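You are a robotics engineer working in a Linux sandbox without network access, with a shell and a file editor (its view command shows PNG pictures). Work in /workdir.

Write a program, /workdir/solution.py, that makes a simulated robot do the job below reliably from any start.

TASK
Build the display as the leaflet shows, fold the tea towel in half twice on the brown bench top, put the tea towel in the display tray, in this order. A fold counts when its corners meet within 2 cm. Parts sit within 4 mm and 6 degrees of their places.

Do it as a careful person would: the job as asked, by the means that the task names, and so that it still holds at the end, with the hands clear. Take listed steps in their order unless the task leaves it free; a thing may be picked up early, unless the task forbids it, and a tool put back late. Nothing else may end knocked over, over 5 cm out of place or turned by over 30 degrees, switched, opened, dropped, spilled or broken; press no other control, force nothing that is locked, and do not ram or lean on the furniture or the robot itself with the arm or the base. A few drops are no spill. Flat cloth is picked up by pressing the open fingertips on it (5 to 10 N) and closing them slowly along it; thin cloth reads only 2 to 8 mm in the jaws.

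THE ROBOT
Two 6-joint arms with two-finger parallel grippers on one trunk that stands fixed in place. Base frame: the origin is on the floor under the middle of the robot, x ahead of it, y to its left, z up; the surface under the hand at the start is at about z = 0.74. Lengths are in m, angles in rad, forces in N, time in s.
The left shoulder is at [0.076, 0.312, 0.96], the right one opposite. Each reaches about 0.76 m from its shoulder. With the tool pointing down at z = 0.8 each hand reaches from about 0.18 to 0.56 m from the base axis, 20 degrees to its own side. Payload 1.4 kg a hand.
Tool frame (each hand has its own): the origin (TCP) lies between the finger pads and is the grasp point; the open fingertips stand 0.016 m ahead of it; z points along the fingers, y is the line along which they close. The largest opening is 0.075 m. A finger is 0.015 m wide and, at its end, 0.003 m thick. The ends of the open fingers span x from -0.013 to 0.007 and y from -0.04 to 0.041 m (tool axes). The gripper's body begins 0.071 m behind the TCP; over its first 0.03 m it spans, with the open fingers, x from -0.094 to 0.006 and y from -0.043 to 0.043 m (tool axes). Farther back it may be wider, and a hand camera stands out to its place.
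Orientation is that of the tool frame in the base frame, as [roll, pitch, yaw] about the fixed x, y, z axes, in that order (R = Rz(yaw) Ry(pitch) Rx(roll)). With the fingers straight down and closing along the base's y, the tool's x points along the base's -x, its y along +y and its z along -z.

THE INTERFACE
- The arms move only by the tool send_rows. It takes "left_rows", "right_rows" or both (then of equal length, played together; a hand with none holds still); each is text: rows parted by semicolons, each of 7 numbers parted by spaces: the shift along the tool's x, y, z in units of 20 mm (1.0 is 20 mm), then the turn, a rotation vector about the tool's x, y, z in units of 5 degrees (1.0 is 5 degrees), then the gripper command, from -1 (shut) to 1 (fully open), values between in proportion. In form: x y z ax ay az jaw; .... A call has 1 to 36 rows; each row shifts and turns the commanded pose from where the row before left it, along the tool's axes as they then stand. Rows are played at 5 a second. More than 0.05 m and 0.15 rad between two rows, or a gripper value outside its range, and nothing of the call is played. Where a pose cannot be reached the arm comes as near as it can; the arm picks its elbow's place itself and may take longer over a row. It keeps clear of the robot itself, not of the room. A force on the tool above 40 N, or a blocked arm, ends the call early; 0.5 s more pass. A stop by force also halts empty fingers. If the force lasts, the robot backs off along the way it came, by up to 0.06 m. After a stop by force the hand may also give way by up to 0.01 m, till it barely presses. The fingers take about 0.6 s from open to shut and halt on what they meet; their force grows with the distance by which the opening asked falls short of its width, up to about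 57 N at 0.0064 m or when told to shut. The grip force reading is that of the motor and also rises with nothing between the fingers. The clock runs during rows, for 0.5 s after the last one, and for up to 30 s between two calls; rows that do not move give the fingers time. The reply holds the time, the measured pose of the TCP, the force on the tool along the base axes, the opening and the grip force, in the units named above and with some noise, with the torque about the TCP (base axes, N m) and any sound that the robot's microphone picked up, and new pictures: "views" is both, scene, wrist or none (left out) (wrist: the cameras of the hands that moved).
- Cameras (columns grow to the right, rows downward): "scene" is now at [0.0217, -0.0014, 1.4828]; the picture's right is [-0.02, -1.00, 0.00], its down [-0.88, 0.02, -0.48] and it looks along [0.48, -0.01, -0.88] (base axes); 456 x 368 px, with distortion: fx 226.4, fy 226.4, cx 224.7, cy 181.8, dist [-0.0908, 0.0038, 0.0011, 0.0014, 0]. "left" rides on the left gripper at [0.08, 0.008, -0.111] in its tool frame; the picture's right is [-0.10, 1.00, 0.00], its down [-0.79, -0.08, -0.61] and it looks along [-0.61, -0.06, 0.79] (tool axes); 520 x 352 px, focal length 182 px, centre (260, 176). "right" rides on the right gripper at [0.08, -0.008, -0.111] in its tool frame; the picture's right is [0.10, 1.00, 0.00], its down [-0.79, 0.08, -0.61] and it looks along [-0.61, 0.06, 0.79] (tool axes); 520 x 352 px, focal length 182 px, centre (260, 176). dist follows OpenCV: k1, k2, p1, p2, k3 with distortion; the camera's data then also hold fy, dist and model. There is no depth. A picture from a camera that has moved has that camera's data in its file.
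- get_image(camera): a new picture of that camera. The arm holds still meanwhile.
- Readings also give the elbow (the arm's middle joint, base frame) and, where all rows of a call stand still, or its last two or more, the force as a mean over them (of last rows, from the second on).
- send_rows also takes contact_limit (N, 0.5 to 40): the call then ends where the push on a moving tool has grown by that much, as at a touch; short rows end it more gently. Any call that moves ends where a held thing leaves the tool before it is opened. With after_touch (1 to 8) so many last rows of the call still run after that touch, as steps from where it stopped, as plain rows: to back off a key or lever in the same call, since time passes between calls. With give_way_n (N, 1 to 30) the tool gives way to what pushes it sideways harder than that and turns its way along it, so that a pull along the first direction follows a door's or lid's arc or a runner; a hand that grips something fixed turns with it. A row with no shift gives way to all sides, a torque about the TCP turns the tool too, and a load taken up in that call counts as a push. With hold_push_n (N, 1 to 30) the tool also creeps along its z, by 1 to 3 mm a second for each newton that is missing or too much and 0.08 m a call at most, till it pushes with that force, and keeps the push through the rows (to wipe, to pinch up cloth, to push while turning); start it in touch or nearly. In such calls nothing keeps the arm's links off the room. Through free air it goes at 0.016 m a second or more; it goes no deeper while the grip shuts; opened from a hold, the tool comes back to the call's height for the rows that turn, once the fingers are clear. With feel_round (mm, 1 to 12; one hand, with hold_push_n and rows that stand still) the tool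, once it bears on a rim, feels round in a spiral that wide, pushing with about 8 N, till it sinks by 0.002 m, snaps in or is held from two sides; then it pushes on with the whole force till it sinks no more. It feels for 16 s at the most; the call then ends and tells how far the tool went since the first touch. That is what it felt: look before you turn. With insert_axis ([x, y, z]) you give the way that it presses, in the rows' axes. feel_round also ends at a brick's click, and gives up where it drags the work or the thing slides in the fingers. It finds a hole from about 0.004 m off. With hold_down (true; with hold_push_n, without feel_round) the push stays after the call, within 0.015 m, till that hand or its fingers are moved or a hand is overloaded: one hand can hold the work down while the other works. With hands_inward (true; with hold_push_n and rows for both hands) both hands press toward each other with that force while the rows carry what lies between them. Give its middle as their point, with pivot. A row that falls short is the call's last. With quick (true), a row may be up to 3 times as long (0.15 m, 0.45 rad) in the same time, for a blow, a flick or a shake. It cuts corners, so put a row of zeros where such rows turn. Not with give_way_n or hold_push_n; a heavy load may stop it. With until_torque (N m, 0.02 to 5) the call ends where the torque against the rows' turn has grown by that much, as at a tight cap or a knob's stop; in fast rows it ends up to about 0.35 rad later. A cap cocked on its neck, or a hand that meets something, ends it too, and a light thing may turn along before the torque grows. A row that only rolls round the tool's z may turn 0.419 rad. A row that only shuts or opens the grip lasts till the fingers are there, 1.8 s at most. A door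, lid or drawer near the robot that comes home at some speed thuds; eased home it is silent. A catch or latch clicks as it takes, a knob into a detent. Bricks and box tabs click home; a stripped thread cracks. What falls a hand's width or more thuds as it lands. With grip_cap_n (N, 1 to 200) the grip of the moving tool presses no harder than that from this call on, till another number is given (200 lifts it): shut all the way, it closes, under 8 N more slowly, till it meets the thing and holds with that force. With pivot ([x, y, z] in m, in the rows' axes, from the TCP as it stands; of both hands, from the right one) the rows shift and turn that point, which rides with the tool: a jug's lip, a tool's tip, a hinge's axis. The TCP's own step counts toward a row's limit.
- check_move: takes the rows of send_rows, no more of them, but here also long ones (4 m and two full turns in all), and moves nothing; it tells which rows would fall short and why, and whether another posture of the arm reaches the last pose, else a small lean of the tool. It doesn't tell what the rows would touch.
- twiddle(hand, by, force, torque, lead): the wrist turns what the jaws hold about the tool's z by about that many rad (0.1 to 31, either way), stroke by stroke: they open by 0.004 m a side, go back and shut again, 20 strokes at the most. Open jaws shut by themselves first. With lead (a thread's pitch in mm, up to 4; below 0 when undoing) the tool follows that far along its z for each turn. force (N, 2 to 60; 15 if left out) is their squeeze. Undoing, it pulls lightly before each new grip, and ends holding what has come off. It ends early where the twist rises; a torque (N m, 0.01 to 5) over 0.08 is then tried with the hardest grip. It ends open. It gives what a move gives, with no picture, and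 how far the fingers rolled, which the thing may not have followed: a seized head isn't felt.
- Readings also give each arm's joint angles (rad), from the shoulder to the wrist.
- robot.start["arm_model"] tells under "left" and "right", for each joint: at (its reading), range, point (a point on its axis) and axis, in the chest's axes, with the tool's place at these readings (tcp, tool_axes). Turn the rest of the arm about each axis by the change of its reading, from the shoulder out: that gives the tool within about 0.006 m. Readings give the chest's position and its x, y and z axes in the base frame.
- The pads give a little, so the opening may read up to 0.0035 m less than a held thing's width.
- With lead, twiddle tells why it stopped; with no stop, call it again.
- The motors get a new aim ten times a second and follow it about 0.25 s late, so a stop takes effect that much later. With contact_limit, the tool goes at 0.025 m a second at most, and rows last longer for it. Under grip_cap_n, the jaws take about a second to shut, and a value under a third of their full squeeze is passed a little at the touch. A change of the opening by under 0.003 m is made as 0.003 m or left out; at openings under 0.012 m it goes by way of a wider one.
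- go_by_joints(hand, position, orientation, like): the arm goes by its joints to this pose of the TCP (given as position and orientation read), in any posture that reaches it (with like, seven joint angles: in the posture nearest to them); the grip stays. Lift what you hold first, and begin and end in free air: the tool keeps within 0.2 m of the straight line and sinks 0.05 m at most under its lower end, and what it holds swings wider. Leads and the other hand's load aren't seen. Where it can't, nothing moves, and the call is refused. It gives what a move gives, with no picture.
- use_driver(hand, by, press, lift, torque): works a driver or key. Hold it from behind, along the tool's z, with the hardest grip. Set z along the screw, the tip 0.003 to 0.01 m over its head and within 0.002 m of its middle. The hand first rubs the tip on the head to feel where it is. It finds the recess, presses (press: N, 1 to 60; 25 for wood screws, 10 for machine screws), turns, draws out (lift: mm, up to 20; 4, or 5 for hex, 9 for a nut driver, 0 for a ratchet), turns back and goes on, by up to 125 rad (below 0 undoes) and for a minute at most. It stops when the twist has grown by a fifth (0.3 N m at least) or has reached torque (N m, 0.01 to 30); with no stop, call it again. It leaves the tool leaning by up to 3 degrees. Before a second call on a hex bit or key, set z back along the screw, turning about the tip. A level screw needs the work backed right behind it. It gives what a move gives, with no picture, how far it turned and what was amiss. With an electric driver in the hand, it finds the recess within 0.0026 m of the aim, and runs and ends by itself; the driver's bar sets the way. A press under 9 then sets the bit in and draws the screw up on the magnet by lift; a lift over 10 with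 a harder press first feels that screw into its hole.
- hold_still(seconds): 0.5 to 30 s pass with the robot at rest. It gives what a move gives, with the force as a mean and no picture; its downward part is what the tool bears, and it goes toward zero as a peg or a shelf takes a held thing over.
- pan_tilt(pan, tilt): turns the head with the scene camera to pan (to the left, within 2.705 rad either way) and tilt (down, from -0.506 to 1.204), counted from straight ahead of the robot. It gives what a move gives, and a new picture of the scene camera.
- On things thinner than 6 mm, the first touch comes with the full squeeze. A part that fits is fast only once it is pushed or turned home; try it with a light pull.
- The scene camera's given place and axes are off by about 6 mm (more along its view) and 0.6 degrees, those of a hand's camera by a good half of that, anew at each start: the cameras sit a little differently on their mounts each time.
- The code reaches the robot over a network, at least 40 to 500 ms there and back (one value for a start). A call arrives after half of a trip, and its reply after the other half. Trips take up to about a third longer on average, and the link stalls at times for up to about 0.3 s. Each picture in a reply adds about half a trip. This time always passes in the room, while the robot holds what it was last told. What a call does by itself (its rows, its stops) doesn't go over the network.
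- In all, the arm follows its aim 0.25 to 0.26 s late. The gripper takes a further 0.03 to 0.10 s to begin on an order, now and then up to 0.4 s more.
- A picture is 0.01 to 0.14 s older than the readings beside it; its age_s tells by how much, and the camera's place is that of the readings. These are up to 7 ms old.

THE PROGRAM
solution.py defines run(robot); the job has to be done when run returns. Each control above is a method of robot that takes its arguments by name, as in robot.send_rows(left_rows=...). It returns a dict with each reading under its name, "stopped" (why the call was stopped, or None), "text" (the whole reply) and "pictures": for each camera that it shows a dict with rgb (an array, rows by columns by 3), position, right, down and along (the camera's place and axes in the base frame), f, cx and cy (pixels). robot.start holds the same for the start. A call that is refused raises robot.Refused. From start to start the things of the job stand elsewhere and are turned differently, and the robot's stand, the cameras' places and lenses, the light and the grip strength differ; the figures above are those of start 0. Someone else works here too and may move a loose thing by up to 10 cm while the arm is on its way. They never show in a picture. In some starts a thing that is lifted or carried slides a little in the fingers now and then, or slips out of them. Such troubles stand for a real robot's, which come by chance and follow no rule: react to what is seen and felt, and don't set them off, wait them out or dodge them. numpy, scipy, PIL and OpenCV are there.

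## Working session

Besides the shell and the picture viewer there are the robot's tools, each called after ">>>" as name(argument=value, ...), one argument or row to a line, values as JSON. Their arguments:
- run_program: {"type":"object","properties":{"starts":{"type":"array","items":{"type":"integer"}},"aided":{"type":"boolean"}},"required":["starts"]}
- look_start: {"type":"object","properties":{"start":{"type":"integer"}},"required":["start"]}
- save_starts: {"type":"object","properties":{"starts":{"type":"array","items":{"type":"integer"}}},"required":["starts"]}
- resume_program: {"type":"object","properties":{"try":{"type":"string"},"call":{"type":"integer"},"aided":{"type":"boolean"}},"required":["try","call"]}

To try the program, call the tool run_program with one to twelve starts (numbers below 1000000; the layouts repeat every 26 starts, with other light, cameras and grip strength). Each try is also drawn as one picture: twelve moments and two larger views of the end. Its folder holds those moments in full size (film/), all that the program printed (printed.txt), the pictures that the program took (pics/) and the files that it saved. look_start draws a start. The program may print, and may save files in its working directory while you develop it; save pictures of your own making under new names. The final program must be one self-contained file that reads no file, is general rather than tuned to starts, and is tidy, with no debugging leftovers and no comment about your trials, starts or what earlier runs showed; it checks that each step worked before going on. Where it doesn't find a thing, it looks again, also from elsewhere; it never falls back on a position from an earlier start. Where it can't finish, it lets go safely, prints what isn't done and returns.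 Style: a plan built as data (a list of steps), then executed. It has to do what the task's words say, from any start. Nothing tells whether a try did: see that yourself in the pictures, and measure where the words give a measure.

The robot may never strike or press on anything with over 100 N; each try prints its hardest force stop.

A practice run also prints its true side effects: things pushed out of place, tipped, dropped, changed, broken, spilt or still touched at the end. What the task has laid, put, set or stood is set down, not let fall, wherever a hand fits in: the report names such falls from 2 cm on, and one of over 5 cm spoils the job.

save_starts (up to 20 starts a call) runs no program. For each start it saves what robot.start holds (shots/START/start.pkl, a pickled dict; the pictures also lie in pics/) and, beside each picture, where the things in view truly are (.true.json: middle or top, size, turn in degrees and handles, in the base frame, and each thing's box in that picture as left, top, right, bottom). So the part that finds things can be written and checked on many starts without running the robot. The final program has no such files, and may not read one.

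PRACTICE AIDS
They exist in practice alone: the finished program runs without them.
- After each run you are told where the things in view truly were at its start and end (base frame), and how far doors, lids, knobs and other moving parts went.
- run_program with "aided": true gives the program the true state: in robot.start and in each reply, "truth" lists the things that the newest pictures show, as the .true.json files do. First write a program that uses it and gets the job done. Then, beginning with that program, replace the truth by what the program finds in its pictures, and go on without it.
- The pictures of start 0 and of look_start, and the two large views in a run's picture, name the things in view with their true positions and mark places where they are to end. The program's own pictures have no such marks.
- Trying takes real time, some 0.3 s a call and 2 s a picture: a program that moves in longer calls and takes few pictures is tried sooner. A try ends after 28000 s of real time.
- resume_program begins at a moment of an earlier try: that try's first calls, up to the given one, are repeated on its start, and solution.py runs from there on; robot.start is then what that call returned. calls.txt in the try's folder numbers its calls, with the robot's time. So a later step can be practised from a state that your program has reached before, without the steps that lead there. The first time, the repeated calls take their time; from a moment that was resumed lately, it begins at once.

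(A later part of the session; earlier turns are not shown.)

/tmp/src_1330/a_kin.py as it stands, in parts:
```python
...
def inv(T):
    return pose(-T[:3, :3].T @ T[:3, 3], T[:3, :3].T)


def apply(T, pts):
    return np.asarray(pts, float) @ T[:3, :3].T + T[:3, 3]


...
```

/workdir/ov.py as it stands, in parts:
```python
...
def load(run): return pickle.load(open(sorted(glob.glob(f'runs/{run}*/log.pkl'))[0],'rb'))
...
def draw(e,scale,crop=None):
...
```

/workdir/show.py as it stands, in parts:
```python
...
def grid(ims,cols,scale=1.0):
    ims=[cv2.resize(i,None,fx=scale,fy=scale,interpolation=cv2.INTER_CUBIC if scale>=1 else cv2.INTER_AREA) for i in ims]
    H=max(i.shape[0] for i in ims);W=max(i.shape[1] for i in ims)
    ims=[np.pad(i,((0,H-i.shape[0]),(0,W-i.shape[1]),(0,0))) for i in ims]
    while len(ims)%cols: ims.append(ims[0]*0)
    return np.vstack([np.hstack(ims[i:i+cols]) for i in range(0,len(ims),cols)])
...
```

>>> run_program(
  starts=[156,158,161,164,168,175,183,186,189,196,202,204],
  aided=true,
)

```text
start 156: the program ran to its end; ended at 546 s after 222 calls; force stops 0; side effects: none; picture: runs/045_start156/film.png
truly, at the start (base frame, m): display tray middle [0.516, -0.34, 0.754], turned -53.0 degrees; sign post middle [0.56, 0.523, 0.799], turned 166.0 degrees; sign post middle [0.549, 0.48, 0.799], turned 166.0 degrees; dark green sign middle [0.363, 0.565, 0.765], turned 139.0 degrees; cream label block middle [0.317, 0.4, 0.763], turned -12.0 degrees; little woven hoop middle [0.534, 0.417, 0.788], turned -104.0 degrees; tea towel middle [0.445, 0.11, 0.741], its own corners [[0.279, -0.123, 0.741], [0.596, -0.127, 0.745], [0.604, 0.335, 0.741], [0.287, 0.338, 0.741]], 100% lying open; brown bench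 top top [0.63, 0.1, 0.74], turned -90.0 degrees; display tray top [0.506, -0.348, 0.745], turned -53.0 degrees; post block middle [0.546, 0.465, 0.751], turned -104.0 degrees
truly, at the end (base frame, m): display tray middle [0.413, -0.236, 0.754], turned -176.0 degrees; tea towel middle [0.407, -0.218, 0.751], its own corners [[0.453, -0.098, 0.751], [0.485, -0.114, 0.746], [0.482, -0.113, 0.748], [0.482, -0.106, 0.75]], 28% lying open
{'watch': (0, 1, 2)}
 a -16 -3 w 2.8 2.1  104 F1 W6 6,0 2,0 t16 0.53
 a -3 6 m-2 w 3.5 2.1  158 F2 W15 -5,9 -11,2 9,10 3,3 t23 0.27 1230
 a 8 - m-0 [198 left] w 2.1 3.5  221 S W36 -28,7 3,-1 -31,16 0,7 t43 0.28
  in tray [31. 23.]
calls 222 sim 545s real 869s

start 158: the program ran to its end; ended at 604 s after 234 calls; force stops 0; side effects: none; picture: runs/045_start158/film.png
truly, at the start (base frame, m): display tray middle [0.507, -0.542, 0.754], turned 55.0 degrees; sign post middle [0.467, 0.33, 0.799], turned 172.0 degrees; sign post middle [0.46, 0.286, 0.799], turned 172.0 degrees; dark green sign middle [0.323, 0.237, 0.765], turned -122.0 degrees; cream label block middle [0.66, 0.181, 0.763], turned 156.0 degrees; little woven hoop middle [0.451, 0.221, 0.788], turned -98.0 degrees; tea towel middle [0.445, -0.09, 0.741], its own corners [[0.279, -0.323, 0.741], [0.596, -0.327, 0.745], [0.604, 0.135, 0.741], [0.287, 0.138, 0.741]], 100% lying open; brown bench top top [0.63, -0.1, 0.74], turned -90.0 degrees; display tray top [0.517, -0.549, 0.745], turned 55.0 degrees; post block middle [0.458, 0.271, 0.751], turned -98.0 degrees
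truly, at the end (base frame, m): display tray middle [0.404, -0.313, 0.754], turned -177.0 degrees; tea towel middle [0.397, -0.281, 0.751], its own corners [[0.447, -0.157, 0.748], [0.433, -0.194, 0.746], [0.469, -0.17, 0.746], [0.45, -0.163, 0.748]], 28% lying open
{'watch': (0, 1, 2)}
 a -14 2 w 2.4 2.4  118 F1 W8 8,3 4,4 t16 0.53
 a -5 3 m1 w 3.7 2.4  172 F2 W14 -4,9 -6,5 8,8 6,4 t29 0.27 1230
 a -5 9 m0 w 3.1 3.1  233 S W43 -3,6 -35,-23 14,37 -18,7 t37 0.28
  in tray [26. 17.]
calls 234 sim 603s real 880s

start 161: the program ran to its end; ended at 643 s after 270 calls; force stops 0; side effects: none; picture: runs/045_start161/film.png
truly, at the start (base frame, m): display tray middle [0.487, -0.419, 0.754], turned 94.0 degrees; sign post middle [0.598, 0.338, 0.799], turned 147.0 degrees; sign post middle [0.574, 0.3, 0.799], turned 147.0 degrees; dark green sign middle [0.434, 0.357, 0.765], turned -108.0 degrees; cream label block middle [0.314, 0.221, 0.763], turned 167.0 degrees; little woven hoop middle [0.539, 0.246, 0.788], turned -123.0 degrees; tea towel middle [0.445, -0.04, 0.741], its own corners [[0.279, -0.273, 0.741], [0.596, -0.277, 0.745], [0.604, 0.185, 0.741], [0.287, 0.188, 0.741]], 100% lying open; brown bench top top [0.63, -0.05, 0.74], turned -90.0 degrees; display tray top [0.499, -0.418, 0.745], turned 94.0 degrees; post block middle [0.566, 0.287, 0.751], turned -123.0 degrees
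truly, at the end (base frame, m): display tray middle [0.423, -0.276, 0.754], turned -177.0 degrees; tea towel middle [0.433, -0.272, 0.757], its own corners [[0.483, -0.136, 0.754], [0.428, -0.161, 0.746], [0.519, -0.209, 0.746], [0.531, -0.215, 0.749]], 29% lying open
{'watch': (0, 1, 2)}
 a -18 -4 w 2.2 2.2  121 F1 W34 4,0 34,3 t20 0.51
 a -4 4 m-8 m1 w 6.3 2.2  183 F2 W25 2,5 -9,-8 19,16 8,3 t33 0.26 1230
 a -5 11 m-2 [222 left] [223 left]  16 the fingers have not caught the towel
 a 2 7 m0 w 13.3 3.7  269 S W116 -48,78 -91,47 54,24 12,-6 t52 0.29
  in tray [36. 16.]
calls 270 sim 642s real 989s

start 164: the program ran to its end; ended at 492 s after 217 calls; force stops 0; side effects: none; picture: runs/045_start164/film.png
truly, at the start (base frame, m): display tray middle [0.445, -0.388, 0.754], turned 3.0 degrees; sign post middle [0.481, 0.457, 0.799], turned -144.0 degrees; sign post middle [0.508, 0.42, 0.799], turned -144.0 degrees; dark green sign middle [0.281, 0.523, 0.765], turned 113.0 degrees; cream label block middle [0.288, 0.334, 0.763], turned 30.0 degrees; little woven hoop middle [0.546, 0.368, 0.788], turned -54.0 degrees; tea towel middle [0.422, 0.04, 0.741], its own corners [[0.258, -0.194, 0.741], [0.574, -0.196, 0.745], [0.58, 0.265, 0.741], [0.263, 0.267, 0.741]], 100% lying open; brown bench top top [0.58, 0.05, 0.74], turned -90.0 degrees; display tray top [0.446, -0.4, 0.745], turned 3.0 degrees; post block middle [0.517, 0.408, 0.751], turned -54.0 degrees
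truly, at the end (base frame, m): display tray middle [0.419, -0.226, 0.754], turned -177.0 degrees; tea towel middle [0.413, -0.216, 0.752], its own corners [[0.468, -0.109, 0.752], [0.496, -0.117, 0.746], [0.495, -0.109, 0.747], [0.493, -0.124, 0.751]], 27% lying open
{'watch': (0, 1, 2)}
 a -17 -5 w 2.3 2.3  104 F1 W6 4,2 3,2 t14 0.52
 a -1 5 m-1 w 5.9 2.0  157 F2 W14 -5,4 -9,-3 5,13 1,6 t39 0.27 1230
 a 5 2 m-0 w 2.0 3.5  216 S W29 -24,15 1,-8 -27,8 -2,-15 t46 0.27
  in tray [26. 22.]
calls 217 sim 492s real 871s

start 168: the program ran to its end; ended at 562 s after 222 calls; force stops 0; side effects: none; picture: runs/045_start168/film.png
truly, at the start (base frame, m): display tray middle [0.426, -0.482, 0.754], turned 85.0 degrees; sign post middle [0.509, 0.353, 0.799], turned 156.0 degrees; sign post middle [0.49, 0.312, 0.799], turned 156.0 degrees; dark green sign middle [0.321, 0.248, 0.765], turned -9.0 degrees; cream label block middle [0.272, 0.389, 0.763], turned 69.0 degrees; little woven hoop middle [0.464, 0.252, 0.788], turned -114.0 degrees; tea towel middle [0.395, -0.04, 0.741], its own corners [[0.229, -0.273, 0.741], [0.546, -0.277, 0.745], [0.554, 0.185, 0.741], [0.237, 0.188, 0.741]], 100% lying open; brown bench top top [0.58, -0.05, 0.74], turned -90.0 degrees; display tray top [0.438, -0.483, 0.745], turned 85.0 degrees; post block middle [0.484, 0.298, 0.751], turned -114.0 degrees
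truly, at the end (base frame, m): display tray middle [0.394, -0.532, 0.754], turned -87.0 degrees; sign post middle [0.509, 0.353, 0.799], turned 156.0 degrees; sign post middle [0.49, 0.312, 0.799], turned 156.0 degrees; dark green sign middle [0.321, 0.248, 0.765], turned -9.0 degrees; little woven hoop middle [0.464, 0.252, 0.788], turned -114.0 degrees; tea towel middle [0.432, -0.006, 0.743], its own corners [[0.601, 0.078, 0.743], [0.321, 0.132, 0.745], [0.305, 0.1, 0.741], [0.599, 0.067, 0.741]], 49% lying open; brown bench top top [0.58, -0.05, 0.74], turned -90.0 degrees; post block middle [0.484, 0.298, 0.751], turned -114.0 degrees; display leaflet middle [0.812, 0.022, 0.873], turned -80.0 degrees
{'watch': (0, 1, 2)}
 a -14 3 w 2.9 2.2  131 F1 W35 2,0 35,4 t20 0.51
 a -6 6 m-4 m-1 [171 left]  14 the fingers have not caught the towel
 a -9 7 m-1 [194 left]  14 the fingers have not caught the towel
 a -10 10 m-1 [217 left]  14 the fingers have not caught the towel
calls 222 sim 562s real 828s

start 175: the program ran to its end; ended at 534 s after 259 calls; force stops 0; side effects: none; picture: runs/045_start175/film.png
truly, at the start (base frame, m): display tray middle [0.517, -0.351, 0.754], turned 17.0 degrees; sign post middle [0.555, 0.574, 0.799], turned -170.0 degrees; sign post middle [0.563, 0.53, 0.799], turned -170.0 degrees; dark green sign middle [0.475, 0.463, 0.765], turned -85.0 degrees; cream label block middle [0.295, 0.384, 0.763], turned 15.0 degrees; little woven hoop middle [0.574, 0.466, 0.788], turned -80.0 degrees; tea towel middle [0.495, 0.118, 0.741], its own corners [[0.347, -0.127, 0.741], [0.663, -0.107, 0.745], [0.637, 0.354, 0.741], [0.321, 0.334, 0.741]], 100% lying open; brown bench top top [0.63, 0.1, 0.74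], turned -90.0 degrees; display tray top [0.52, -0.362, 0.745], turned 17.0 degrees; post block middle [0.565, 0.515, 0.751], turned -80.0 degrees
truly, at the end (base frame, m): display tray middle [0.43, -0.236, 0.754], turned -175.0 degrees; tea towel middle [0.438, -0.231, 0.756], its own corners [[0.484, -0.107, 0.748], [0.461, -0.102, 0.746], [0.446, -0.161, 0.746], [0.538, -0.221, 0.747]], 28% lying open
{'watch': (0, 1, 2)}
 a -12 5 [99 left]  12 the fingers have not caught the towel
 a -11 4 w 2.2 2.1  142 F1 W10 10,2 3,4 t15 0.51
 a -4 4 m-1 w 5.0 1.9  196 F2 W15 -2,3 -5,-5 5,14 2,6 t41 0.27 1230
 a -6 - m-2 w 11.4 6.2  258 S W141 -54,114 15,59 22,-5 92,-60 t51 0.28
  in tray [29. 17.]
calls 259 sim 534s real 859s

start 183: the program ran to its end; ended at 520 s after 232 calls; force stops 0; side effects: none; picture: runs/045_start183/film.png
truly, at the start (base frame, m): display tray middle [0.551, -0.407, 0.754], turned 26.0 degrees; sign post middle [0.496, 0.45, 0.799], turned -173.0 degrees; sign post middle [0.502, 0.405, 0.799], turned -173.0 degrees; dark green sign middle [0.62, 0.601, 0.765], turned -9.0 degrees; cream label block middle [0.385, 0.36, 0.763], turned -76.0 degrees; little woven hoop middle [0.51, 0.341, 0.788], turned -83.0 degrees; tea towel middle [0.541, 0.031, 0.741], its own corners [[0.374, -0.201, 0.741], [0.691, -0.206, 0.745], [0.701, 0.255, 0.741], [0.384, 0.26, 0.741]], 100% lying open; brown bench top top [0.68, 0.05, 0.74], turned -90.0 degrees; display tray top [0.556, -0.418, 0.745], turned 26.0 degrees; post block middle [0.504, 0.39, 0.751], turned -83.0 degrees
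truly, at the end (base frame, m): display tray middle [0.526, -0.47, 0.754], turned -88.0 degrees; tea towel middle [0.439, 0.026, 0.753], its own corners [[0.506, 0.187, 0.741], [0.458, 0.195, 0.741], [0.428, -0.078, 0.741], [0.572, -0.006, 0.741]], 33% lying open; brown bench top top [0.68, 0.05, 0.74], turned -90.0 degrees
{'skew': 0.03, 'carry': 0.048, 'watch': (0, 1, 2)}
 a -9 4 w 2.2 2.2  118 F1 W32 6,3 31,6 t20 0.5
 a -7 0 m-9 m-1 [157 left]  14 the fingers have not caught the towel
 a -10 -2 m-3 m-2 [186 left]  14 the fingers have not caught the towel
 a 19 -3 m-0 w 3.8 2.1  231 F2 W276 -65,193 30,273 47,-8 143,72 t68 0.33 0123
calls 232 sim 520s real 838s

start 186: the program ran to its end; ended at 574 s after 243 calls; force stops 0; side effects: none; picture: runs/045_start186/film.png
truly, at the start (base frame, m): display tray middle [0.487, -0.455, 0.754], turned 38.0 degrees; sign post middle [0.514, 0.461, 0.799], turned 179.0 degrees; sign post middle [0.513, 0.416, 0.799], turned 179.0 degrees; dark green sign middle [0.467, 0.554, 0.765], turned -179.0 degrees; cream label block middle [0.303, 0.294, 0.763], turned -129.0 degrees; little woven hoop middle [0.512, 0.351, 0.788], turned -91.0 degrees; tea towel middle [0.474, -0.019, 0.741], its own corners [[0.286, -0.234, 0.741], [0.6, -0.27, 0.745], [0.655, 0.188, 0.741], [0.34, 0.224, 0.741]], 100% lying open; brown bench top top [0.63, 0.0, 0.74], turned -90.0 degrees; display tray top [0.494, -0.464, 0.745], turned 38.0 degrees; post block middle [0.513, 0.401, 0.751], turned -91.0 degrees
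truly, at the end (base frame, m): display tray middle [0.446, -0.529, 0.754], turned -86.0 degrees; tea towel middle [0.411, -0.001, 0.743], its own corners [[0.565, 0.098, 0.742], [0.273, 0.123, 0.746], [0.275, 0.089, 0.741], [0.568, 0.094, 0.741]], 48% lying open; brown bench top top [0.63, 0.0, 0.74], turned -90.0 degrees; display leaflet middle [0.856, 0.082, 0.873], turned -106.0 degrees
{'skew': 0.03, 'carry': 0.048, 'watch': (0, 1, 2)}
 a -8 -1 [101 left]  12 the fingers have not caught the towel
 a -9 2 w 2.3 2.7  144 F1 W33 7,3 33,6 t21 0.5
 a -1 -3 m-9 m-0 [184 left]  14 the fingers have not caught the towel
 a -9 -3 m-2 [207 left]  14 the fingers have not caught the towel
 a -6 -3 m-4 m0 [238 left]  14 the fingers have not caught the towel
calls 243 sim 574s real 912s

start 189: the program ran to its end; ended at 507 s after 238 calls; force stops 0; side effects: none; picture: runs/045_start189/film.png
truly, at the start (base frame, m): display tray middle [0.54, -0.397, 0.754], turned 119.0 degrees; sign post middle [0.475, 0.465, 0.799], turned 168.0 degrees; sign post middle [0.466, 0.421, 0.799], turned 168.0 degrees; dark green sign middle [0.368, 0.418, 0.765], turned -106.0 degrees; cream label block middle [0.707, 0.38, 0.763], turned 108.0 degrees; little woven hoop middle [0.452, 0.357, 0.788], turned -102.0 degrees; tea towel middle [0.445, 0.06, 0.741], its own corners [[0.279, -0.173, 0.741], [0.596, -0.177, 0.745], [0.604, 0.285, 0.741], [0.287, 0.288, 0.741]], 100% lying open; brown bench top top [0.63, 0.05, 0.74], turned -90.0 degrees; display tray top [0.55, -0.391, 0.745], turned 119.0 degrees; post block middle [0.463, 0.406, 0.751], turned -102.0 degrees
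truly, at the end (base frame, m): display tray middle [0.417, -0.234, 0.754], turned -176.0 degrees; tea towel middle [0.416, -0.222, 0.752], its own corners [[0.469, -0.096, 0.749], [0.464, -0.146, 0.746], [0.487, -0.111, 0.746], [0.489, -0.102, 0.748]], 27% lying open
{'skew': 0.03, 'carry': 0.048, 'watch': (0, 1, 2)}
 a -14 -0 w 2.2 2.2  122 F1 W8 8,1 2,3 t15 0.51
 a -3 -0 m1 w 2.2 1.5  176 F2 W54 -12,11 -52,-9 39,27 -1,7 t28 0.26 1230
 a 8 - m2 w 1.8 2.2  237 S W50 -20,5 -22,-34 4,49 2,9 t41 0.27
  in tray [30. 13.]
calls 238 sim 507s real 820s

start 196: the program ran to its end; ended at 535 s after 263 calls; force stops 0; side effects: none; picture: runs/045_start196/film.png
truly, at the start (base frame, m): display tray middle [0.549, -0.425, 0.754], turned 86.0 degrees; sign post middle [0.517, 0.368, 0.799], turned 180.0 degrees; sign post middle [0.517, 0.323, 0.799], turned 180.0 degrees; dark green sign middle [0.338, 0.4, 0.765], turned 83.0 degrees; cream label block middle [0.651, 0.366, 0.763], turned -142.0 degrees; little woven hoop middle [0.517, 0.258, 0.788], turned -90.0 degrees; tea towel middle [0.445, -0.04, 0.741], its own corners [[0.279, -0.273, 0.741], [0.596, -0.277, 0.745], [0.604, 0.185, 0.741], [0.287, 0.188, 0.741]], 100% lying open; brown bench top top [0.63, -0.05, 0.74], turned -90.0 degrees; post block middle [0.517, 0.308, 0.751], turned -90.0 degrees
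truly, at the end (base frame, m): display tray middle [0.416, -0.241, 0.754], turned -175.0 degrees; tea towel middle [0.42, -0.236, 0.756], its own corners [[0.479, -0.102, 0.746], [0.479, -0.127, 0.746], [0.499, -0.188, 0.746], [0.522, -0.192, 0.749]], 30% lying open
{'skew': 0.03, 'carry': 0.048, 'watch': (0, 1, 2)}
 a -9 5 w 2.3 2.3  120 F1 W33 5,2 33,6 t20 0.49
 a -1 1 m-8 m0 w 3.8 2.1  182 F2 W21 -7,5 0,-10 -3,18 4,3 t38 0.25 1230
 a -6 - m12 m-7 m-2 w 2.3 3.2  262 S W99 -43,90 -20,61 0,25 23,-4 t41 0.3
  in tray [21. 15.]
calls 263 sim 535s real 912s

start 202: the program ran to its end; ended at 539 s after 245 calls; force stops 0; side effects: none; picture: runs/045_start202/film.png
truly, at the start (base frame, m): display tray middle [0.493, -0.347, 0.754], turned -9.0 degrees; sign post middle [0.448, 0.517, 0.799], turned -149.0 degrees; sign post middle [0.472, 0.479, 0.799], turned -149.0 degrees; dark green sign middle [0.431, 0.616, 0.765], turned 8.0 degrees; cream label block middle [0.296, 0.44, 0.763], turned -83.0 degrees; little woven hoop middle [0.506, 0.423, 0.788], turned -59.0 degrees; tea towel middle [0.464, 0.094, 0.741], its own corners [[0.298, -0.139, 0.741], [0.615, -0.143, 0.745], [0.623, 0.319, 0.741], [0.306, 0.322, 0.741]], 100% lying open; brown bench top top [0.63, 0.1, 0.74], turned -90.0 degrees; display tray top [0.491, -0.359, 0.745], turned -9.0 degrees; post block middle [0.48, 0.466, 0.751], turned -59.0 degrees
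truly, at the end (base frame, m): display tray middle [0.422, -0.235, 0.754], turned -176.0 degrees; tea towel middle [0.411, -0.209, 0.749], its own corners [[0.477, -0.1, 0.751], [0.483, -0.099, 0.746], [0.483, -0.099, 0.748], [0.489, -0.105, 0.75]], 27% lying open
{'skew': 0.03, 'carry': 0.048, 'watch': (0, 1, 2)}
 a -2 0 [84 left]  12 the fingers have not caught the towel
 a -2 1 w 2.2 2.8  127 F1 W7 7,2 1,3 t15 0.52
 a 0 -3 m2 w 4.4 3.2  181 F2 W11 -7,-2 -5,1 4,-1 6,2 t40 0.27 1230
 a 4 - m0 w 4.6 3.2  244 S W13 -12,4 0,0 -6,-1 6,-5 t40 0.27
  in tray [18. 13.]
calls 245 sim 539s real 886s

start 204: the program ran to its end; ended at 646 s after 241 calls; force stops 0; side effects: none; picture: runs/045_start204/film.png
truly, at the start (base frame, m): display tray middle [0.492, -0.461, 0.754], turned 81.0 degrees; sign post middle [0.462, 0.382, 0.799], turned -147.0 degrees; sign post middle [0.486, 0.344, 0.799], turned -147.0 degrees; dark green sign middle [0.384, 0.296, 0.765], turned 98.0 degrees; cream label block middle [0.302, 0.365, 0.763], turned 27.0 degrees; little woven hoop middle [0.521, 0.289, 0.788], turned -57.0 degrees; tea towel middle [0.395, -0.04, 0.741], its own corners [[0.229, -0.273, 0.741], [0.546, -0.277, 0.745], [0.554, 0.185, 0.741], [0.237, 0.188, 0.741]], 100% lying open; brown bench top top [0.58, -0.05, 0.74], turned -90.0 degrees; display tray top [0.504, -0.463, 0.745], turned 81.0 degrees; post block middle [0.494, 0.331, 0.751], turned -57.0 degrees
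truly, at the end (base frame, m): display tray middle [0.423, -0.275, 0.754], turned -176.0 degrees; tea towel middle [0.413, -0.246, 0.753], its own corners [[0.473, -0.138, 0.75], [0.432, -0.145, 0.746], [0.472, -0.13, 0.746], [0.471, -0.123, 0.749]], 27% lying open; display tray top [0.422, -0.263, 0.745], turned -176.0 degrees
{'skew': 0.03, 'carry': 0.048, 'watch': (0, 1, 2)}
 a -20 -5 w 2.2 2.2  123 F1 W13 12,5 -1,5 t17 0.53
 a -6 -1 m-1 w 3.9 3.1  177 F2 W12 -3,-1 -6,3 8,3 5,7 t38 0.27 1230
 a 2 - m0 w 4.5 2.0  240 S W44 2,-15 -39,-14 40,6 -1,7 t51 0.27
  in tray [17.  8.]
calls 241 sim 646s real 1017s
```

```bash
cd /workdir && cat ov.py; python3 ov.py 045_start161 85-125 | cut -c1-150; grep -n "held" runs/045_start168/texts.txt | cut -c1-400
```

```text
"""ov.py RUN cols scale n[:x0,y0,x1,y1]...  (n = call number, or a-b range); no n: list notes. RAW=1: no overlay"""
from lib import *
import os
SH={'leaflet':LEAFLET,'tray':TRAY,'post block':BLOCK,'sign':SIGN,'label':LABEL,'hoop':HOOP,'first post':POST,'second post':POST}
class Cam: pass
def load(run): return pickle.load(open(sorted(glob.glob(f'runs/{run}*/log.pkl'))[0],'rb'))
def view_of(e):
    c=Cam();c.T=e['T'];return View(dict(rgb=e['rgb'],f=e['f'][0],fy=e['f'][1],cx=e['centre'][0]+.5,cy=e['centre'][1]+.5,dist=e['dist']),c)
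def draw(e,scale,crop=None):
    v=view_of(e);im=cv2.resize(e['rgb'][:,:,::-1],None,fx=scale,fy=scale,interpolation=cv2.INTER_CUBIC)
    if not os.environ.get('RAW'):
        for name,T in e['things'].items():
            P,_=SH[name].outline(apply(inv(T),v.T[:3,3]));uv=v.project(apply(T,P))
            for p in np.rint((uv[v.shows(uv)]+.5)*scale-.5).astype(int): cv2.circle(im,tuple(map(int,p)),int(scale>1.9),(0,255,0),-1)
        for pts in (e.get('extra') or []):
            uv=v.project(np.atleast_2d(pts))
            for p in np.rint((uv[v.shows(uv)]+.5)*scale-.5).astype(int): cv2.circle(im,tuple(map(int,p)),1,(0,0,255),-1)
    if e['cam']!='scene': im=im[::-1,::-1]
    if crop: x0,y0,x1,y1=[int(c*scale) for c in crop];im=im[y0:y1,x0:x1]
    im=im.copy();cv2.putText(im,'%d %s'%(e['n'],e['cam']),(3,12),0,0.45,(0,0,255),1);return im
if __name__=='__main__':
    if len(sys.argv)<=3:
        lo,hi=map(int,sys.argv[2].split('-')) if len(sys.argv)>2 else (0,9999)
        for e in load(sys.argv[1]):
            if lo<=e['n']<=hi: print(e['n'],e['cam'][0],'; '.join(str(x if isinstance(x,str) else x[:2]) for x in e['notes']))
        sys.exit()
    ims=[]
    for run in sys.argv[1].split(','):
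        L=load(run)
        for a in sys.argv[4:]:
            a,*c=a.split(':');crop=list(map(int,c[0].split(','))) if c else None
            if a.startswith('L'): sel=L[-int(a[1:]):][:1]
            else: lo,hi=(list(map(int,a.split('-')))*2)[:2];sel=[e for e in L if lo<=e['n']<=hi]
            ims+=[draw(e,float(sys.argv[3]),crop) for e in sel]
    cv2.imwrite('v/a.png',grid(ims,int(sys.argv[2]),1))
85 s 
89 l 
90 r 
96 l (0, 'down')
97 r (0, 'down')
100 l (0, 'shut')
101 r (0, 'shut')
105 l (0, 2)
106 r (0, 2)
109 l (0, 4)
110 r (0, 4)
113 l (0, 6)
114 r (0, 6)
116 l (0, 'open')
117 r (0, 'open')
121 s 
124 s 
171:171 send_rows time_s: 419.8 | left_contact_force: [0.3, -0.2, 3.1] | left_mean force: [-0.16, -0.96, 12.45] | left_gripper_width: 0.0209 | right_contact_force: [-0.9, -1.7, 5.1] | right_mean force: [0.21, -0.54, 13.04] | right_gripper_width: 0.0194 | left joints allow a turn about the tool's z of: [0.873, -3.316] | right joints allow a turn about the tool's z of: [2.967, -1.222] | stopped in r
194:194 send_rows time_s: 484.3 | left_contact_force: [-0.1, 0.0, 4.3] | left_mean force: [-1.3, -0.16, 12.16] | left_gripper_width: 0.0058 | right_contact_force: [-0.2, -0.5, 4.5] | right_mean force: [-0.44, 0.45, 11.07] | right_gripper_width: 0.005 | left joints allow a turn about the tool's z of: [0.698, -3.316] | right joints allow a turn about the tool's z of: [2.967, -1.222] | stopped in row
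217:217 send_rows time_s: 547.0 | left_contact_force: [1.1, -0.1, 4.6] | left_mean force: [0.89, -0.68, 11.77] | left_gripper_width: 0.0364 | right_contact_force: [-0.6, -0.2, 4.6] | right_mean force: [-0.52, 0.93, 12.01] | right_gripper_width: 0.0367 | left joints allow a turn about the tool's z of: [0.698, -3.491] | right joints allow a turn about the tool's z of: [2.967, -1.222] | stopped in ro
```

```bash
cd /workdir && grep -h "held" runs/045_start*/texts.txt | sed 's/left_contact.*left_gripper_width/lw/; s/right_contact.*right_gripper_width/rw/; s/left joints allow.*stopped/stopped/' | cut -c1-260; cat > t66.py <<'E'
from ov import *
# usage: t66.py RUN starts fold tags cam scale crop
run,starts,fold,tags,cam,scale=sys.argv[1:7];crop=list(map(int,sys.argv[7].split(','))) if len(sys.argv)>7 else None
os.environ['RAW']='1';ims=[];tags=tags.split(',')
for s in starts.split(','):
    L=load(run+'_start'+s);row=[]
    for tag in tags:
        if tag=='scene':
            last=[e['n'] for e in L if any(not isinstance(x,str) and x[0]==int(fold) for x in e['notes'])][-1]
            e=[e for e in L if e['cam']=='scene' and e['n']>last][0]
            im=draw(e,float(scale)*2,(140,110,320,290));im=cv2.resize(im,(row[0].shape[1],row[0].shape[0]));row.append(im);continue
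        c=[e for e in L if e['cam'][0]==cam and any(not isinstance(x,str) and x[0]==int(fold) and str(x[1])==tag for x in e['notes'])]
        row.append(draw(c[-1],float(scale),crop) if c else row[-1]*0)
    cv2.putText(row[0],s,(3,30),0,0.6,(0,0,255),2);ims+=row
cv2.imwrite('v/a.png',grid(ims,len(tags),1))
E
python3 t66.py 045 156,161,168,183,189 0 down,shut,2,4,6,open l 0.62 60,0,460,352
```

```text
198 send_rows time_s: 491.0 | lw: 0.0255 | rw: 0.0231 | stopped in row 11 (right hand): the held thing left the tool; the commanded pose is now the measured one
222 send_rows time_s: 538.0 | lw: 0.0259 | rw: 0.0255 | stopped in row 11 (left hand): the held thing left the tool; the commanded pose is now the measured one
223 send_rows time_s: 539.4 | lw: 0.0148 | rw: 0.0137 | stopped in row 2 (right hand): the held thing left the tool; the commanded pose is now the measured one
171 send_rows time_s: 419.8 | lw: 0.0209 | rw: 0.0194 | stopped in row 6 (right hand): the held thing left the tool; the commanded pose is now the measured one
194 send_rows time_s: 484.3 | lw: 0.0058 | rw: 0.005 | stopped in row 9 (right hand): the held thing left the tool; the commanded pose is now the measured one
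217 send_rows time_s: 547.0 | lw: 0.0364 | rw: 0.0367 | stopped in row 3 (right hand): the held thing left the tool; the commanded pose is now the measured one
99 send_rows time_s: 229.9 | lw: 0.005 | rw: 0.0054 | stopped in row 9 (left hand): the held thing left the tool; the commanded pose is now the measured one
157 send_rows time_s: 364.3 | lw: 0.0373 | rw: 0.0354 | stopped in row 3 (left hand): the held thing left the tool; the commanded pose is now the measured one
186 send_rows time_s: 426.4 | lw: 0.0301 | rw: 0.0294 | stopped in row 4 (left hand): the held thing left the tool; the commanded pose is now the measured one
101 send_rows time_s: 255.2 | lw: 0.0045 | rw: 0.0054 | stopped in row 9 (right hand): the held thing left the tool; the commanded pose is now the measured one
184 send_rows time_s: 444.8 | lw: 0.0138 | rw: 0.0159 | stopped in row 7 (left hand): the held thing left the tool; the commanded pose is now the measured one
207 send_rows time_s: 502.7 | lw: 0.0269 | rw: 0.0261 | stopped in row 5 (right hand): the held thing left the tool; the commanded pose is now the measured one
238 send_rows time_s: 560.4 | lw: 0.0317 | rw: 0.0293 | stopped in row 4 (right hand): the held thing left the tool; the commanded pose is now the measured one
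84 send_rows time_s: 215.3 | lw: 0.0056 | rw: 0.0056 | stopped in row 9 (left hand): the held thing left the tool; the commanded pose is now the measured one
```

View /workdir/v/a.png

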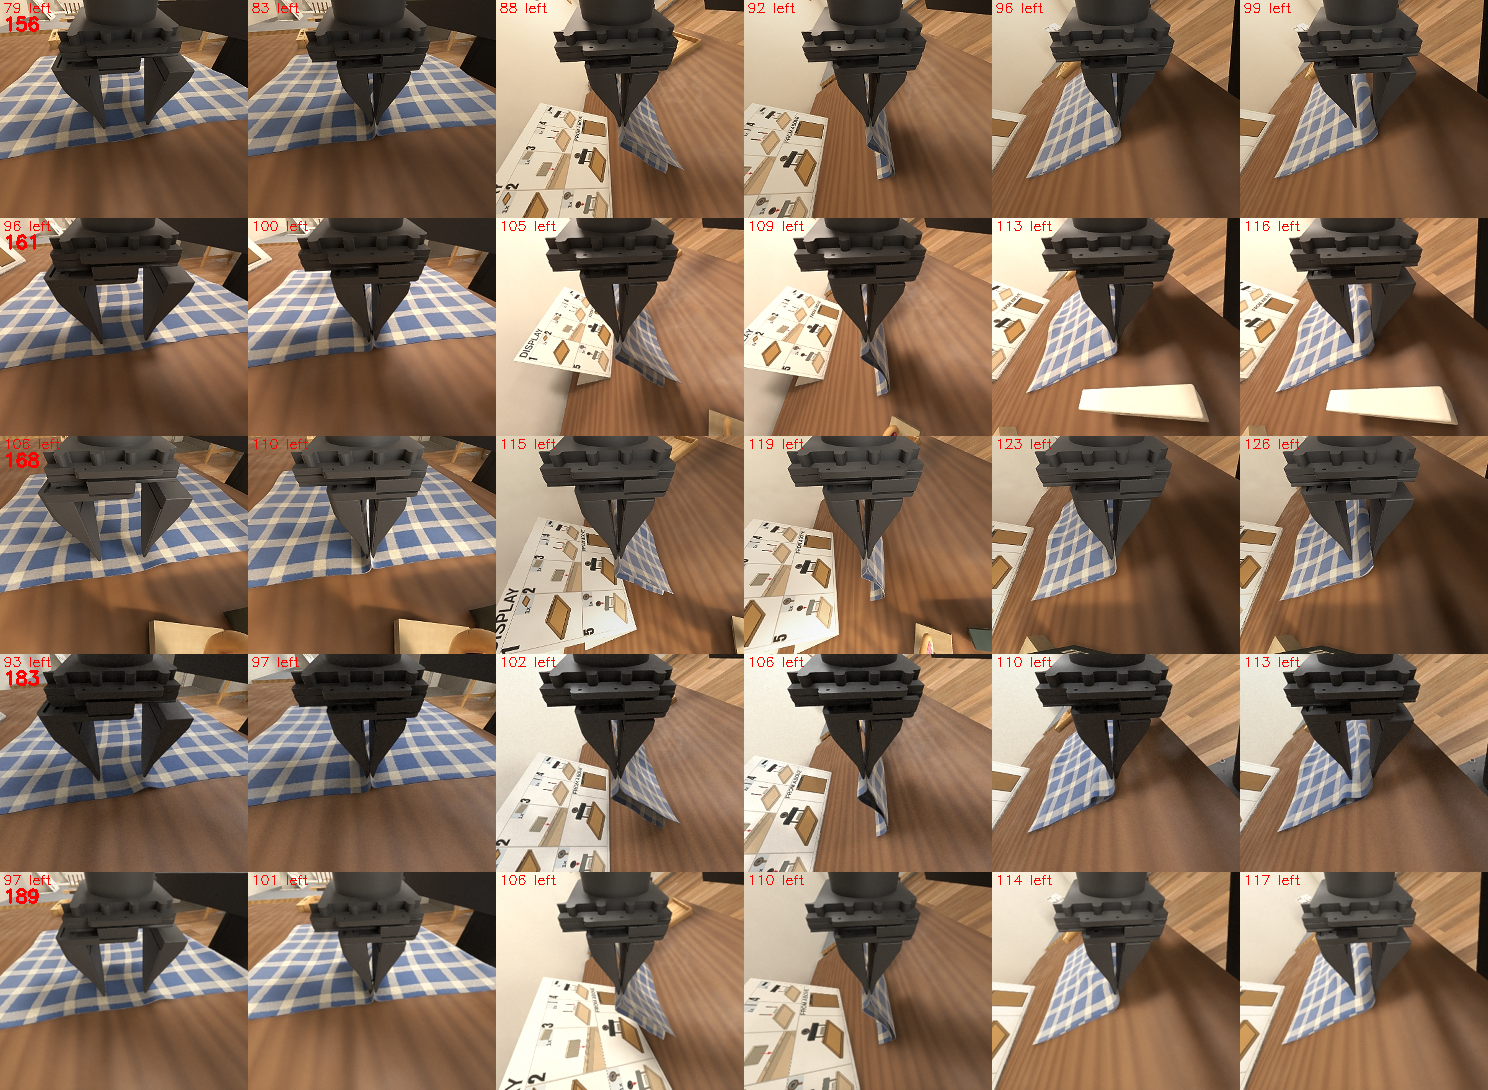

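```bash
cd /workdir && python3 t66.py 045 156,161,168,183,196 0 down,shut,2,4,open l 1.6 170,150,355,285
```

```text
(no output)
```

View /workdir/v/a.png

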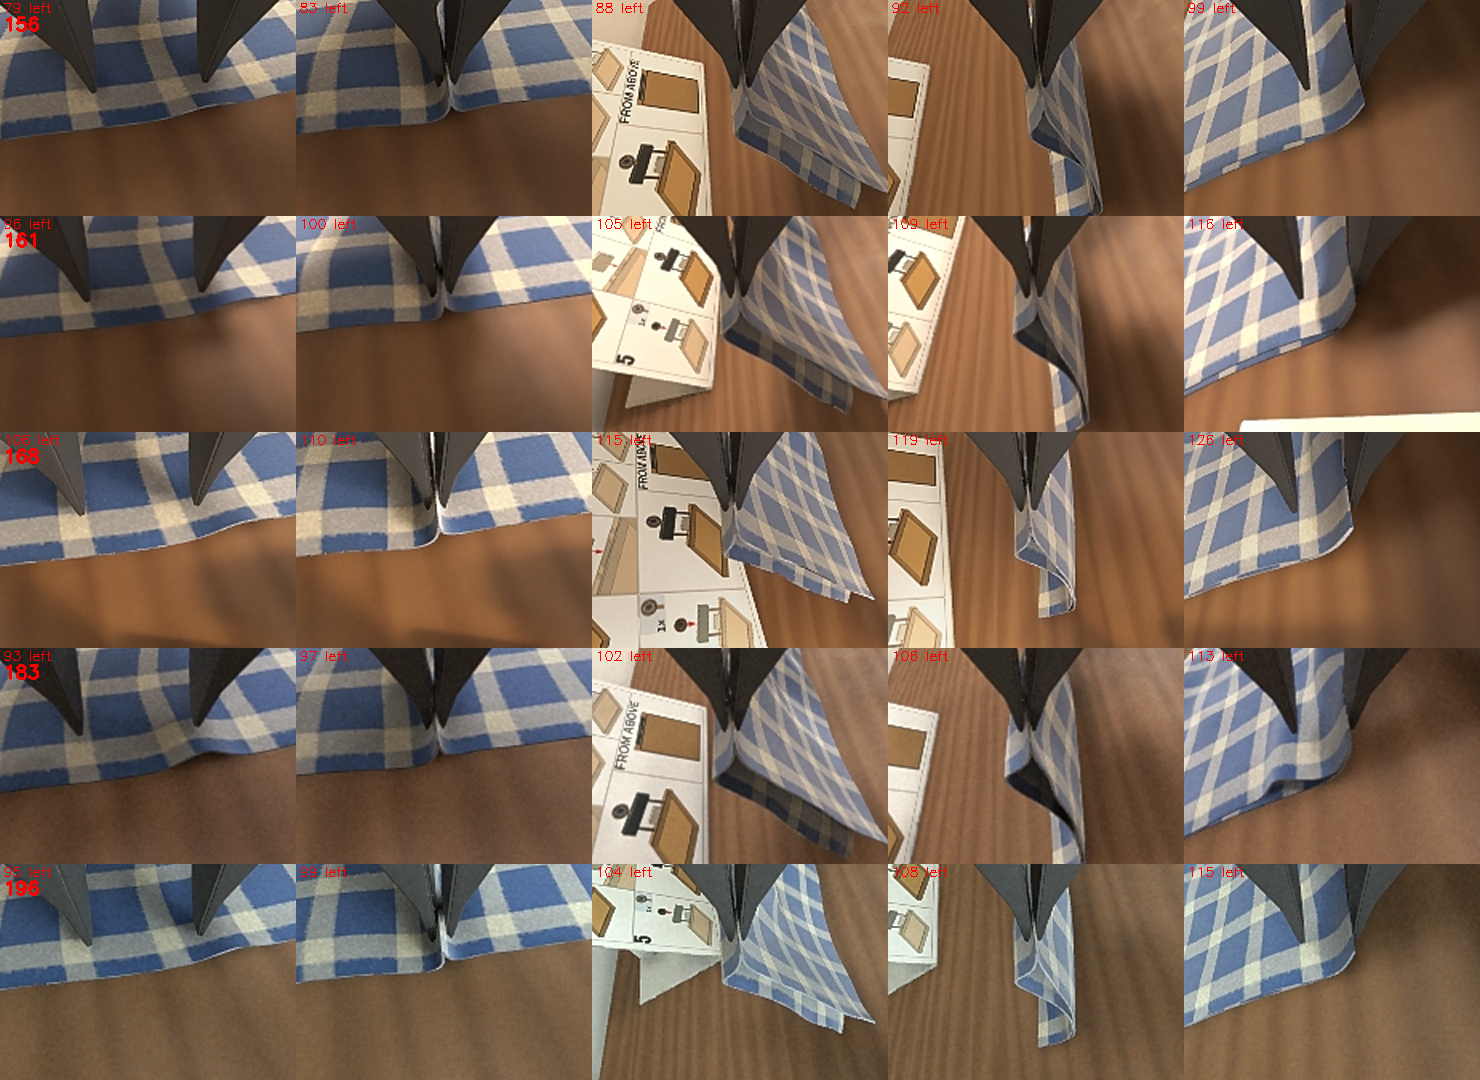

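```bash
cd /workdir && cat > t67.py <<'E'
from ov import *
run,starts,fold=sys.argv[1:4]
for s in starts.split(','):
    L=load(run+'_start'+s);print(s)
    for e in L:
        tags=[x for x in e['notes'] if not isinstance(x,str) and x[0]==int(fold)]
        t=[t for t in e['truth'] or [] if t['name']=='tea towel']
        if tags and e['cam']=='left' and t:
            F=tags[0][2] if tags[0][1] in('down','shut') else tags[0][3]
            print('  ',tags[0][1],*(apply(inv(F),np.array(t[0]['own_corners']))*1000).round().astype(int).tolist())
E
python3 t67.py 045 156,161,168,183 0; python3 t66.py 045 156,161,168,183,196 0 down,shut,2,4,6,open r 1.3 160,150,350,310
```

```text
156
   down [-226, 152, 1] [-222, -164, 5] [224, -137, 1] [194, 170, -36]
   shut [-207, 157, 1] [-206, -161, 5] [205, -146, 1] [200, 171, -10]
   2 [-242, 162, 38] [-273, -149, 42] [-232, -152, 36] [-240, 163, 35]
   4 [-241, 165, 2] [-241, -152, 4] [-237, -151, 1] [-235, 165, 1]
   6 [-200, 172, 3] [-209, -145, 6] [-207, -145, 1] [-194, 172, 1]
   open [-200, 172, 3] [-209, -145, 7] [-207, -145, 1] [-194, 172, 1]
161
   down [-227, 147, 1] [-221, -170, 5] [231, -138, 1] [212, 172, -16]
   shut [-207, 149, 1] [-201, -169, 4] [213, -146, 1] [200, 170, 1]
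   2 [-251, 163, 41] [-269, -150, 42] [-227, -151, 34] [-240, 159, 37]
   4 [-251, 154, 1] [-239, -159, 3] [-205, -156, 1] [-240, 150, 1]
   6 [-207, 156, 3] [-202, -156, 5] [-168, -153, 1] [-203, 156, 1]
   open [-207, 156, 3] [-202, -156, 5] [-168, -153, 1] [-203, 156, 1]
168
   down [-227, 150, 1] [-220, -168, 3] [231, -132, 1] [214, 179, 1]
   shut [-206, 153, 1] [-201, -164, 5] [210, -143, 1] [202, 173, 1]
   2 [-232, 162, 36] [-251, -152, 33] [-227, -153, 27] [-229, 163, 30]
   4 [-240, 157, 3] [-244, -152, 3] [-208, -151, 1] [-235, 157, 1]
   6 [-204, 160, 3] [-205, -153, 5] [-170, -149, 1] [-202, 160, 1]
   open [-204, 160, 3] [-205, -153, 5] [-170, -149, 1] [-202, 160, 1]
183
   down [-228, 150, 1] [-223, -167, 5] [224, -141, 1] [216, 173, 1]
   shut [-208, 154, 1] [-205, -164, 5] [207, -148, 1] [204, 169, 1]
   2 [-229, 156, 32] [-263, -156, 39] [-225, -153, 30] [-226, 162, 30]
   4 [-238, 152, 1] [-237, -157, 3] [-204, -152, 1] [-230, 155, 1]
   6 [-203, 162, 2] [-202, -150, 5] [-170, -144, 1] [-196, 165, 1]
   open [-203, 162, 2] [-202, -150, 5] [-170, -144, 1] [-197, 165, 1]
```

View /workdir/v/a.png

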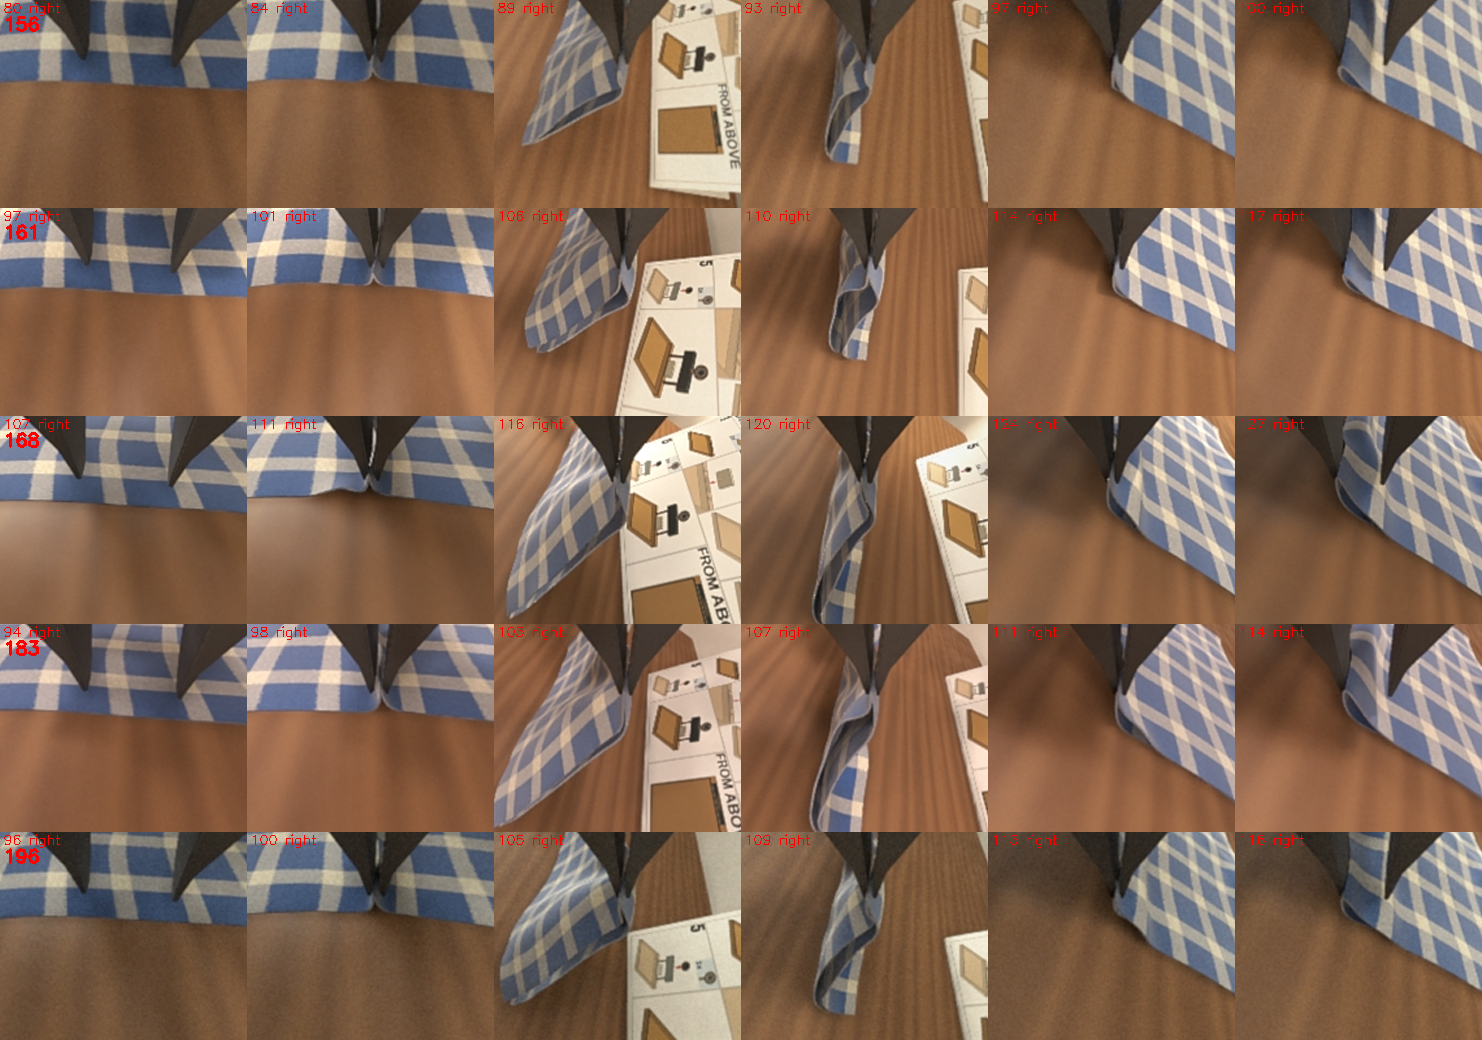

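```bash
cd /workdir && python3 t67.py 045 189,156 1;  python3 t67.py 045 156,158,164,175,189,202,204 2; python3 t66.py 045 156,158,164,175,202,204 2 down,shut,2,4,6,open l 1.3 150,150,340,290
```

```text
189
   down [-158, -112, 2] [159, -110, 7] [156, -108, 1] [-160, -103, 1]
   shut [-137, -111, 3] [132, -114, 6] [132, -115, 1] [-137, -110, 1]
   2 [-228, -121, 66] [-156, -107, 46] [-171, -112, 38] [-214, -113, 44]
   4 [-156, -124, 18] [-85, -102, 1] [-163, -106, 4] [-166, -112, 10]
   6 [-120, -124, 2] [-82, -96, 1] [-135, -106, 1] [-134, -112, 2]
   open [-120, -124, 3] [-82, -96, 1] [-135, -106, 1] [-134, -112, 2]
156
   down [-157, -118, 3] [159, -105, 7] [159, -103, 1] [-157, -112, 1]
   shut [-139, -118, 3] [139, -109, 6] [133, -110, 1] [-138, -114, 1]
   2 [-220, -116, 47] [-180, -106, 36] [-188, -107, 37] [-205, -109, 38]
   4 [-146, -123, 4] [-132, -110, 1] [-147, -107, 1] [-147, -115, 2]
   6 [-133, -121, 5] [-120, -113, 1] [-133, -111, 2] [-135, -114, 4]
   open [-130, -123, 6] [-120, -113, 1] [-132, -111, 2] [-135, -114, 4]
156
   down [-165, -116, 6] [-155, -106, 1] [-168, -104, 2] [-170, -107, 4]
   shut [-148, -107, 6] [-140, -107, 1] [-149, -105, 2] [-150, -108, 4]
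   2 [-166, -110, 64] [-155, -91, 19] [-165, -92, 26] [-172, -97, 30]
   4 [-131, -106, 5] [-150, -90, 1] [-148, -90, 2] [-159, -93, 5]
   6 [-98, -108, 6] [-128, -89, 1] [-125, -91, 3] [-126, -97, 5]
   open [-98, -107, 6] [-129, -89, 1] [-126, -90, 3] [-126, -97, 5]
158
   down [-164, -133, 6] [-154, -124, 1] [-161, -119, 2] [-167, -123, 4]
   shut [-132, -133, 6] [-136, -126, 1] [-142, -122, 2] [-133, -128, 5]
   2 [-179, -127, 68] [-113, -110, 44] [-178, -113, 41] [-175, -119, 63]
   4 [-132, -126, 5] [-98, -92, 1] [-152, -109, 1] [-134, -119, 5]
   6 [-103, -131, 3] [-86, -94, 1] [-123, -118, 1] [-105, -125, 2]
   open [-103, -131, 3] [-86, -94, 1] [-123, -118, 1] [-105, -126, 2]
164
   down [-176, -106, 6] [-170, -94, 1] [-179, -96, 3] [-182, -102, 5]
   shut [-123, -108, 6] [-140, -98, 1] [-141, -101, 3] [-145, -97, 6]
   2 [-188, -94, 78] [-133, -91, 32] [-159, -94, 42] [-189, -77, 45]
   4 [-123, -88, 4] [-149, -80, 1] [-153, -90, 2] [-150, -72, 5]
   6 [-106, -88, 6] [-136, -77, 1] [-135, -85, 2] [-133, -70, 6]
   open [-106, -88, 6] [-136, -77, 1] [-135, -86, 2] [-133, -71, 6]
175
   down [-177, -106, 6] [-171, -92, 1] [-178, -96, 3] [-181, -102, 5]
   shut [-148, -102, 7] [-150, -94, 1] [-153, -97, 3] [-152, -101, 5]
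   2 [-160, -94, 56] [-139, -108, 33] [-96, -45, 1] [-167, 21, 3]
   4 [-140, -98, 3] [-119, -103, 1] [-89, -46, 1] [-163, 11, 2]
   6 [-119, -93, 2] [-97, -100, 1] [-77, -42, 1] [-164, 25, 2]
   open [-119, -93, 3] [-97, -100, 1] [-77, -42, 1] [-164, 25, 2]
189
   down [-157, -119, 3] [-119, -90, 1] [-171, -100, 1] [-171, -107, 3]
   shut [-140, -124, 3] [-107, -91, 1] [-157, -106, 1] [-156, -114, 3]
   2 [-194, -105, 68] [-138, -60, 24] [-163, -100, 42] [-198, -97, 47]
   4 [-152, -101, 3] [-135, -55, 1] [-163, -88, 1] [-171, -97, 4]
   6 [-125, -104, 4] [-117, -56, 1] [-142, -88, 1] [-146, -97, 3]
   open [-125, -104, 4] [-117, -56, 1] [-142, -89, 1] [-145, -98, 3]
202
   down [-173, -109, 6] [-169, -110, 1] [-174, -109, 3] [-180, -110, 5]
   shut [-155, -112, 6] [-150, -112, 1] [-155, -112, 2] [-161, -113, 4]
   2 [-204, -112, 71] [-168, -118, 52] [-192, -114, 55] [-195, -105, 53]
   4 [-162, -99, 3] [-152, -104, 1] [-152, -104, 3] [-172, -91, 1]
   6 [-131, -107, 6] [-137, -106, 1] [-138, -106, 3] [-143, -101, 5]
   open [-131, -107, 6] [-137, -107, 1] [-138, -107, 3] [-144, -101, 5]
204
   down [-171, -116, 6] [-163, -113, 1] [-169, -110, 2] [-175, -117, 4]
   shut [-156, -104, 6] [-144, -121, 1] [-149, -118, 2] [-151, -122, 5]
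   2 [-190, -108, 63] [-166, -117, 52] [-174, -119, 53] [-185, -125, 55]
   4 [-168, -107, 14] [-115, -104, 1] [-157, -113, 1] [-158, -122, 8]
   6 [-124, -110, 5] [-84, -105, 1] [-124, -118, 1] [-123, -125, 4]
   open [-124, -110, 5] [-84, -105, 1] [-124, -118, 1] [-123, -125, 4]
```

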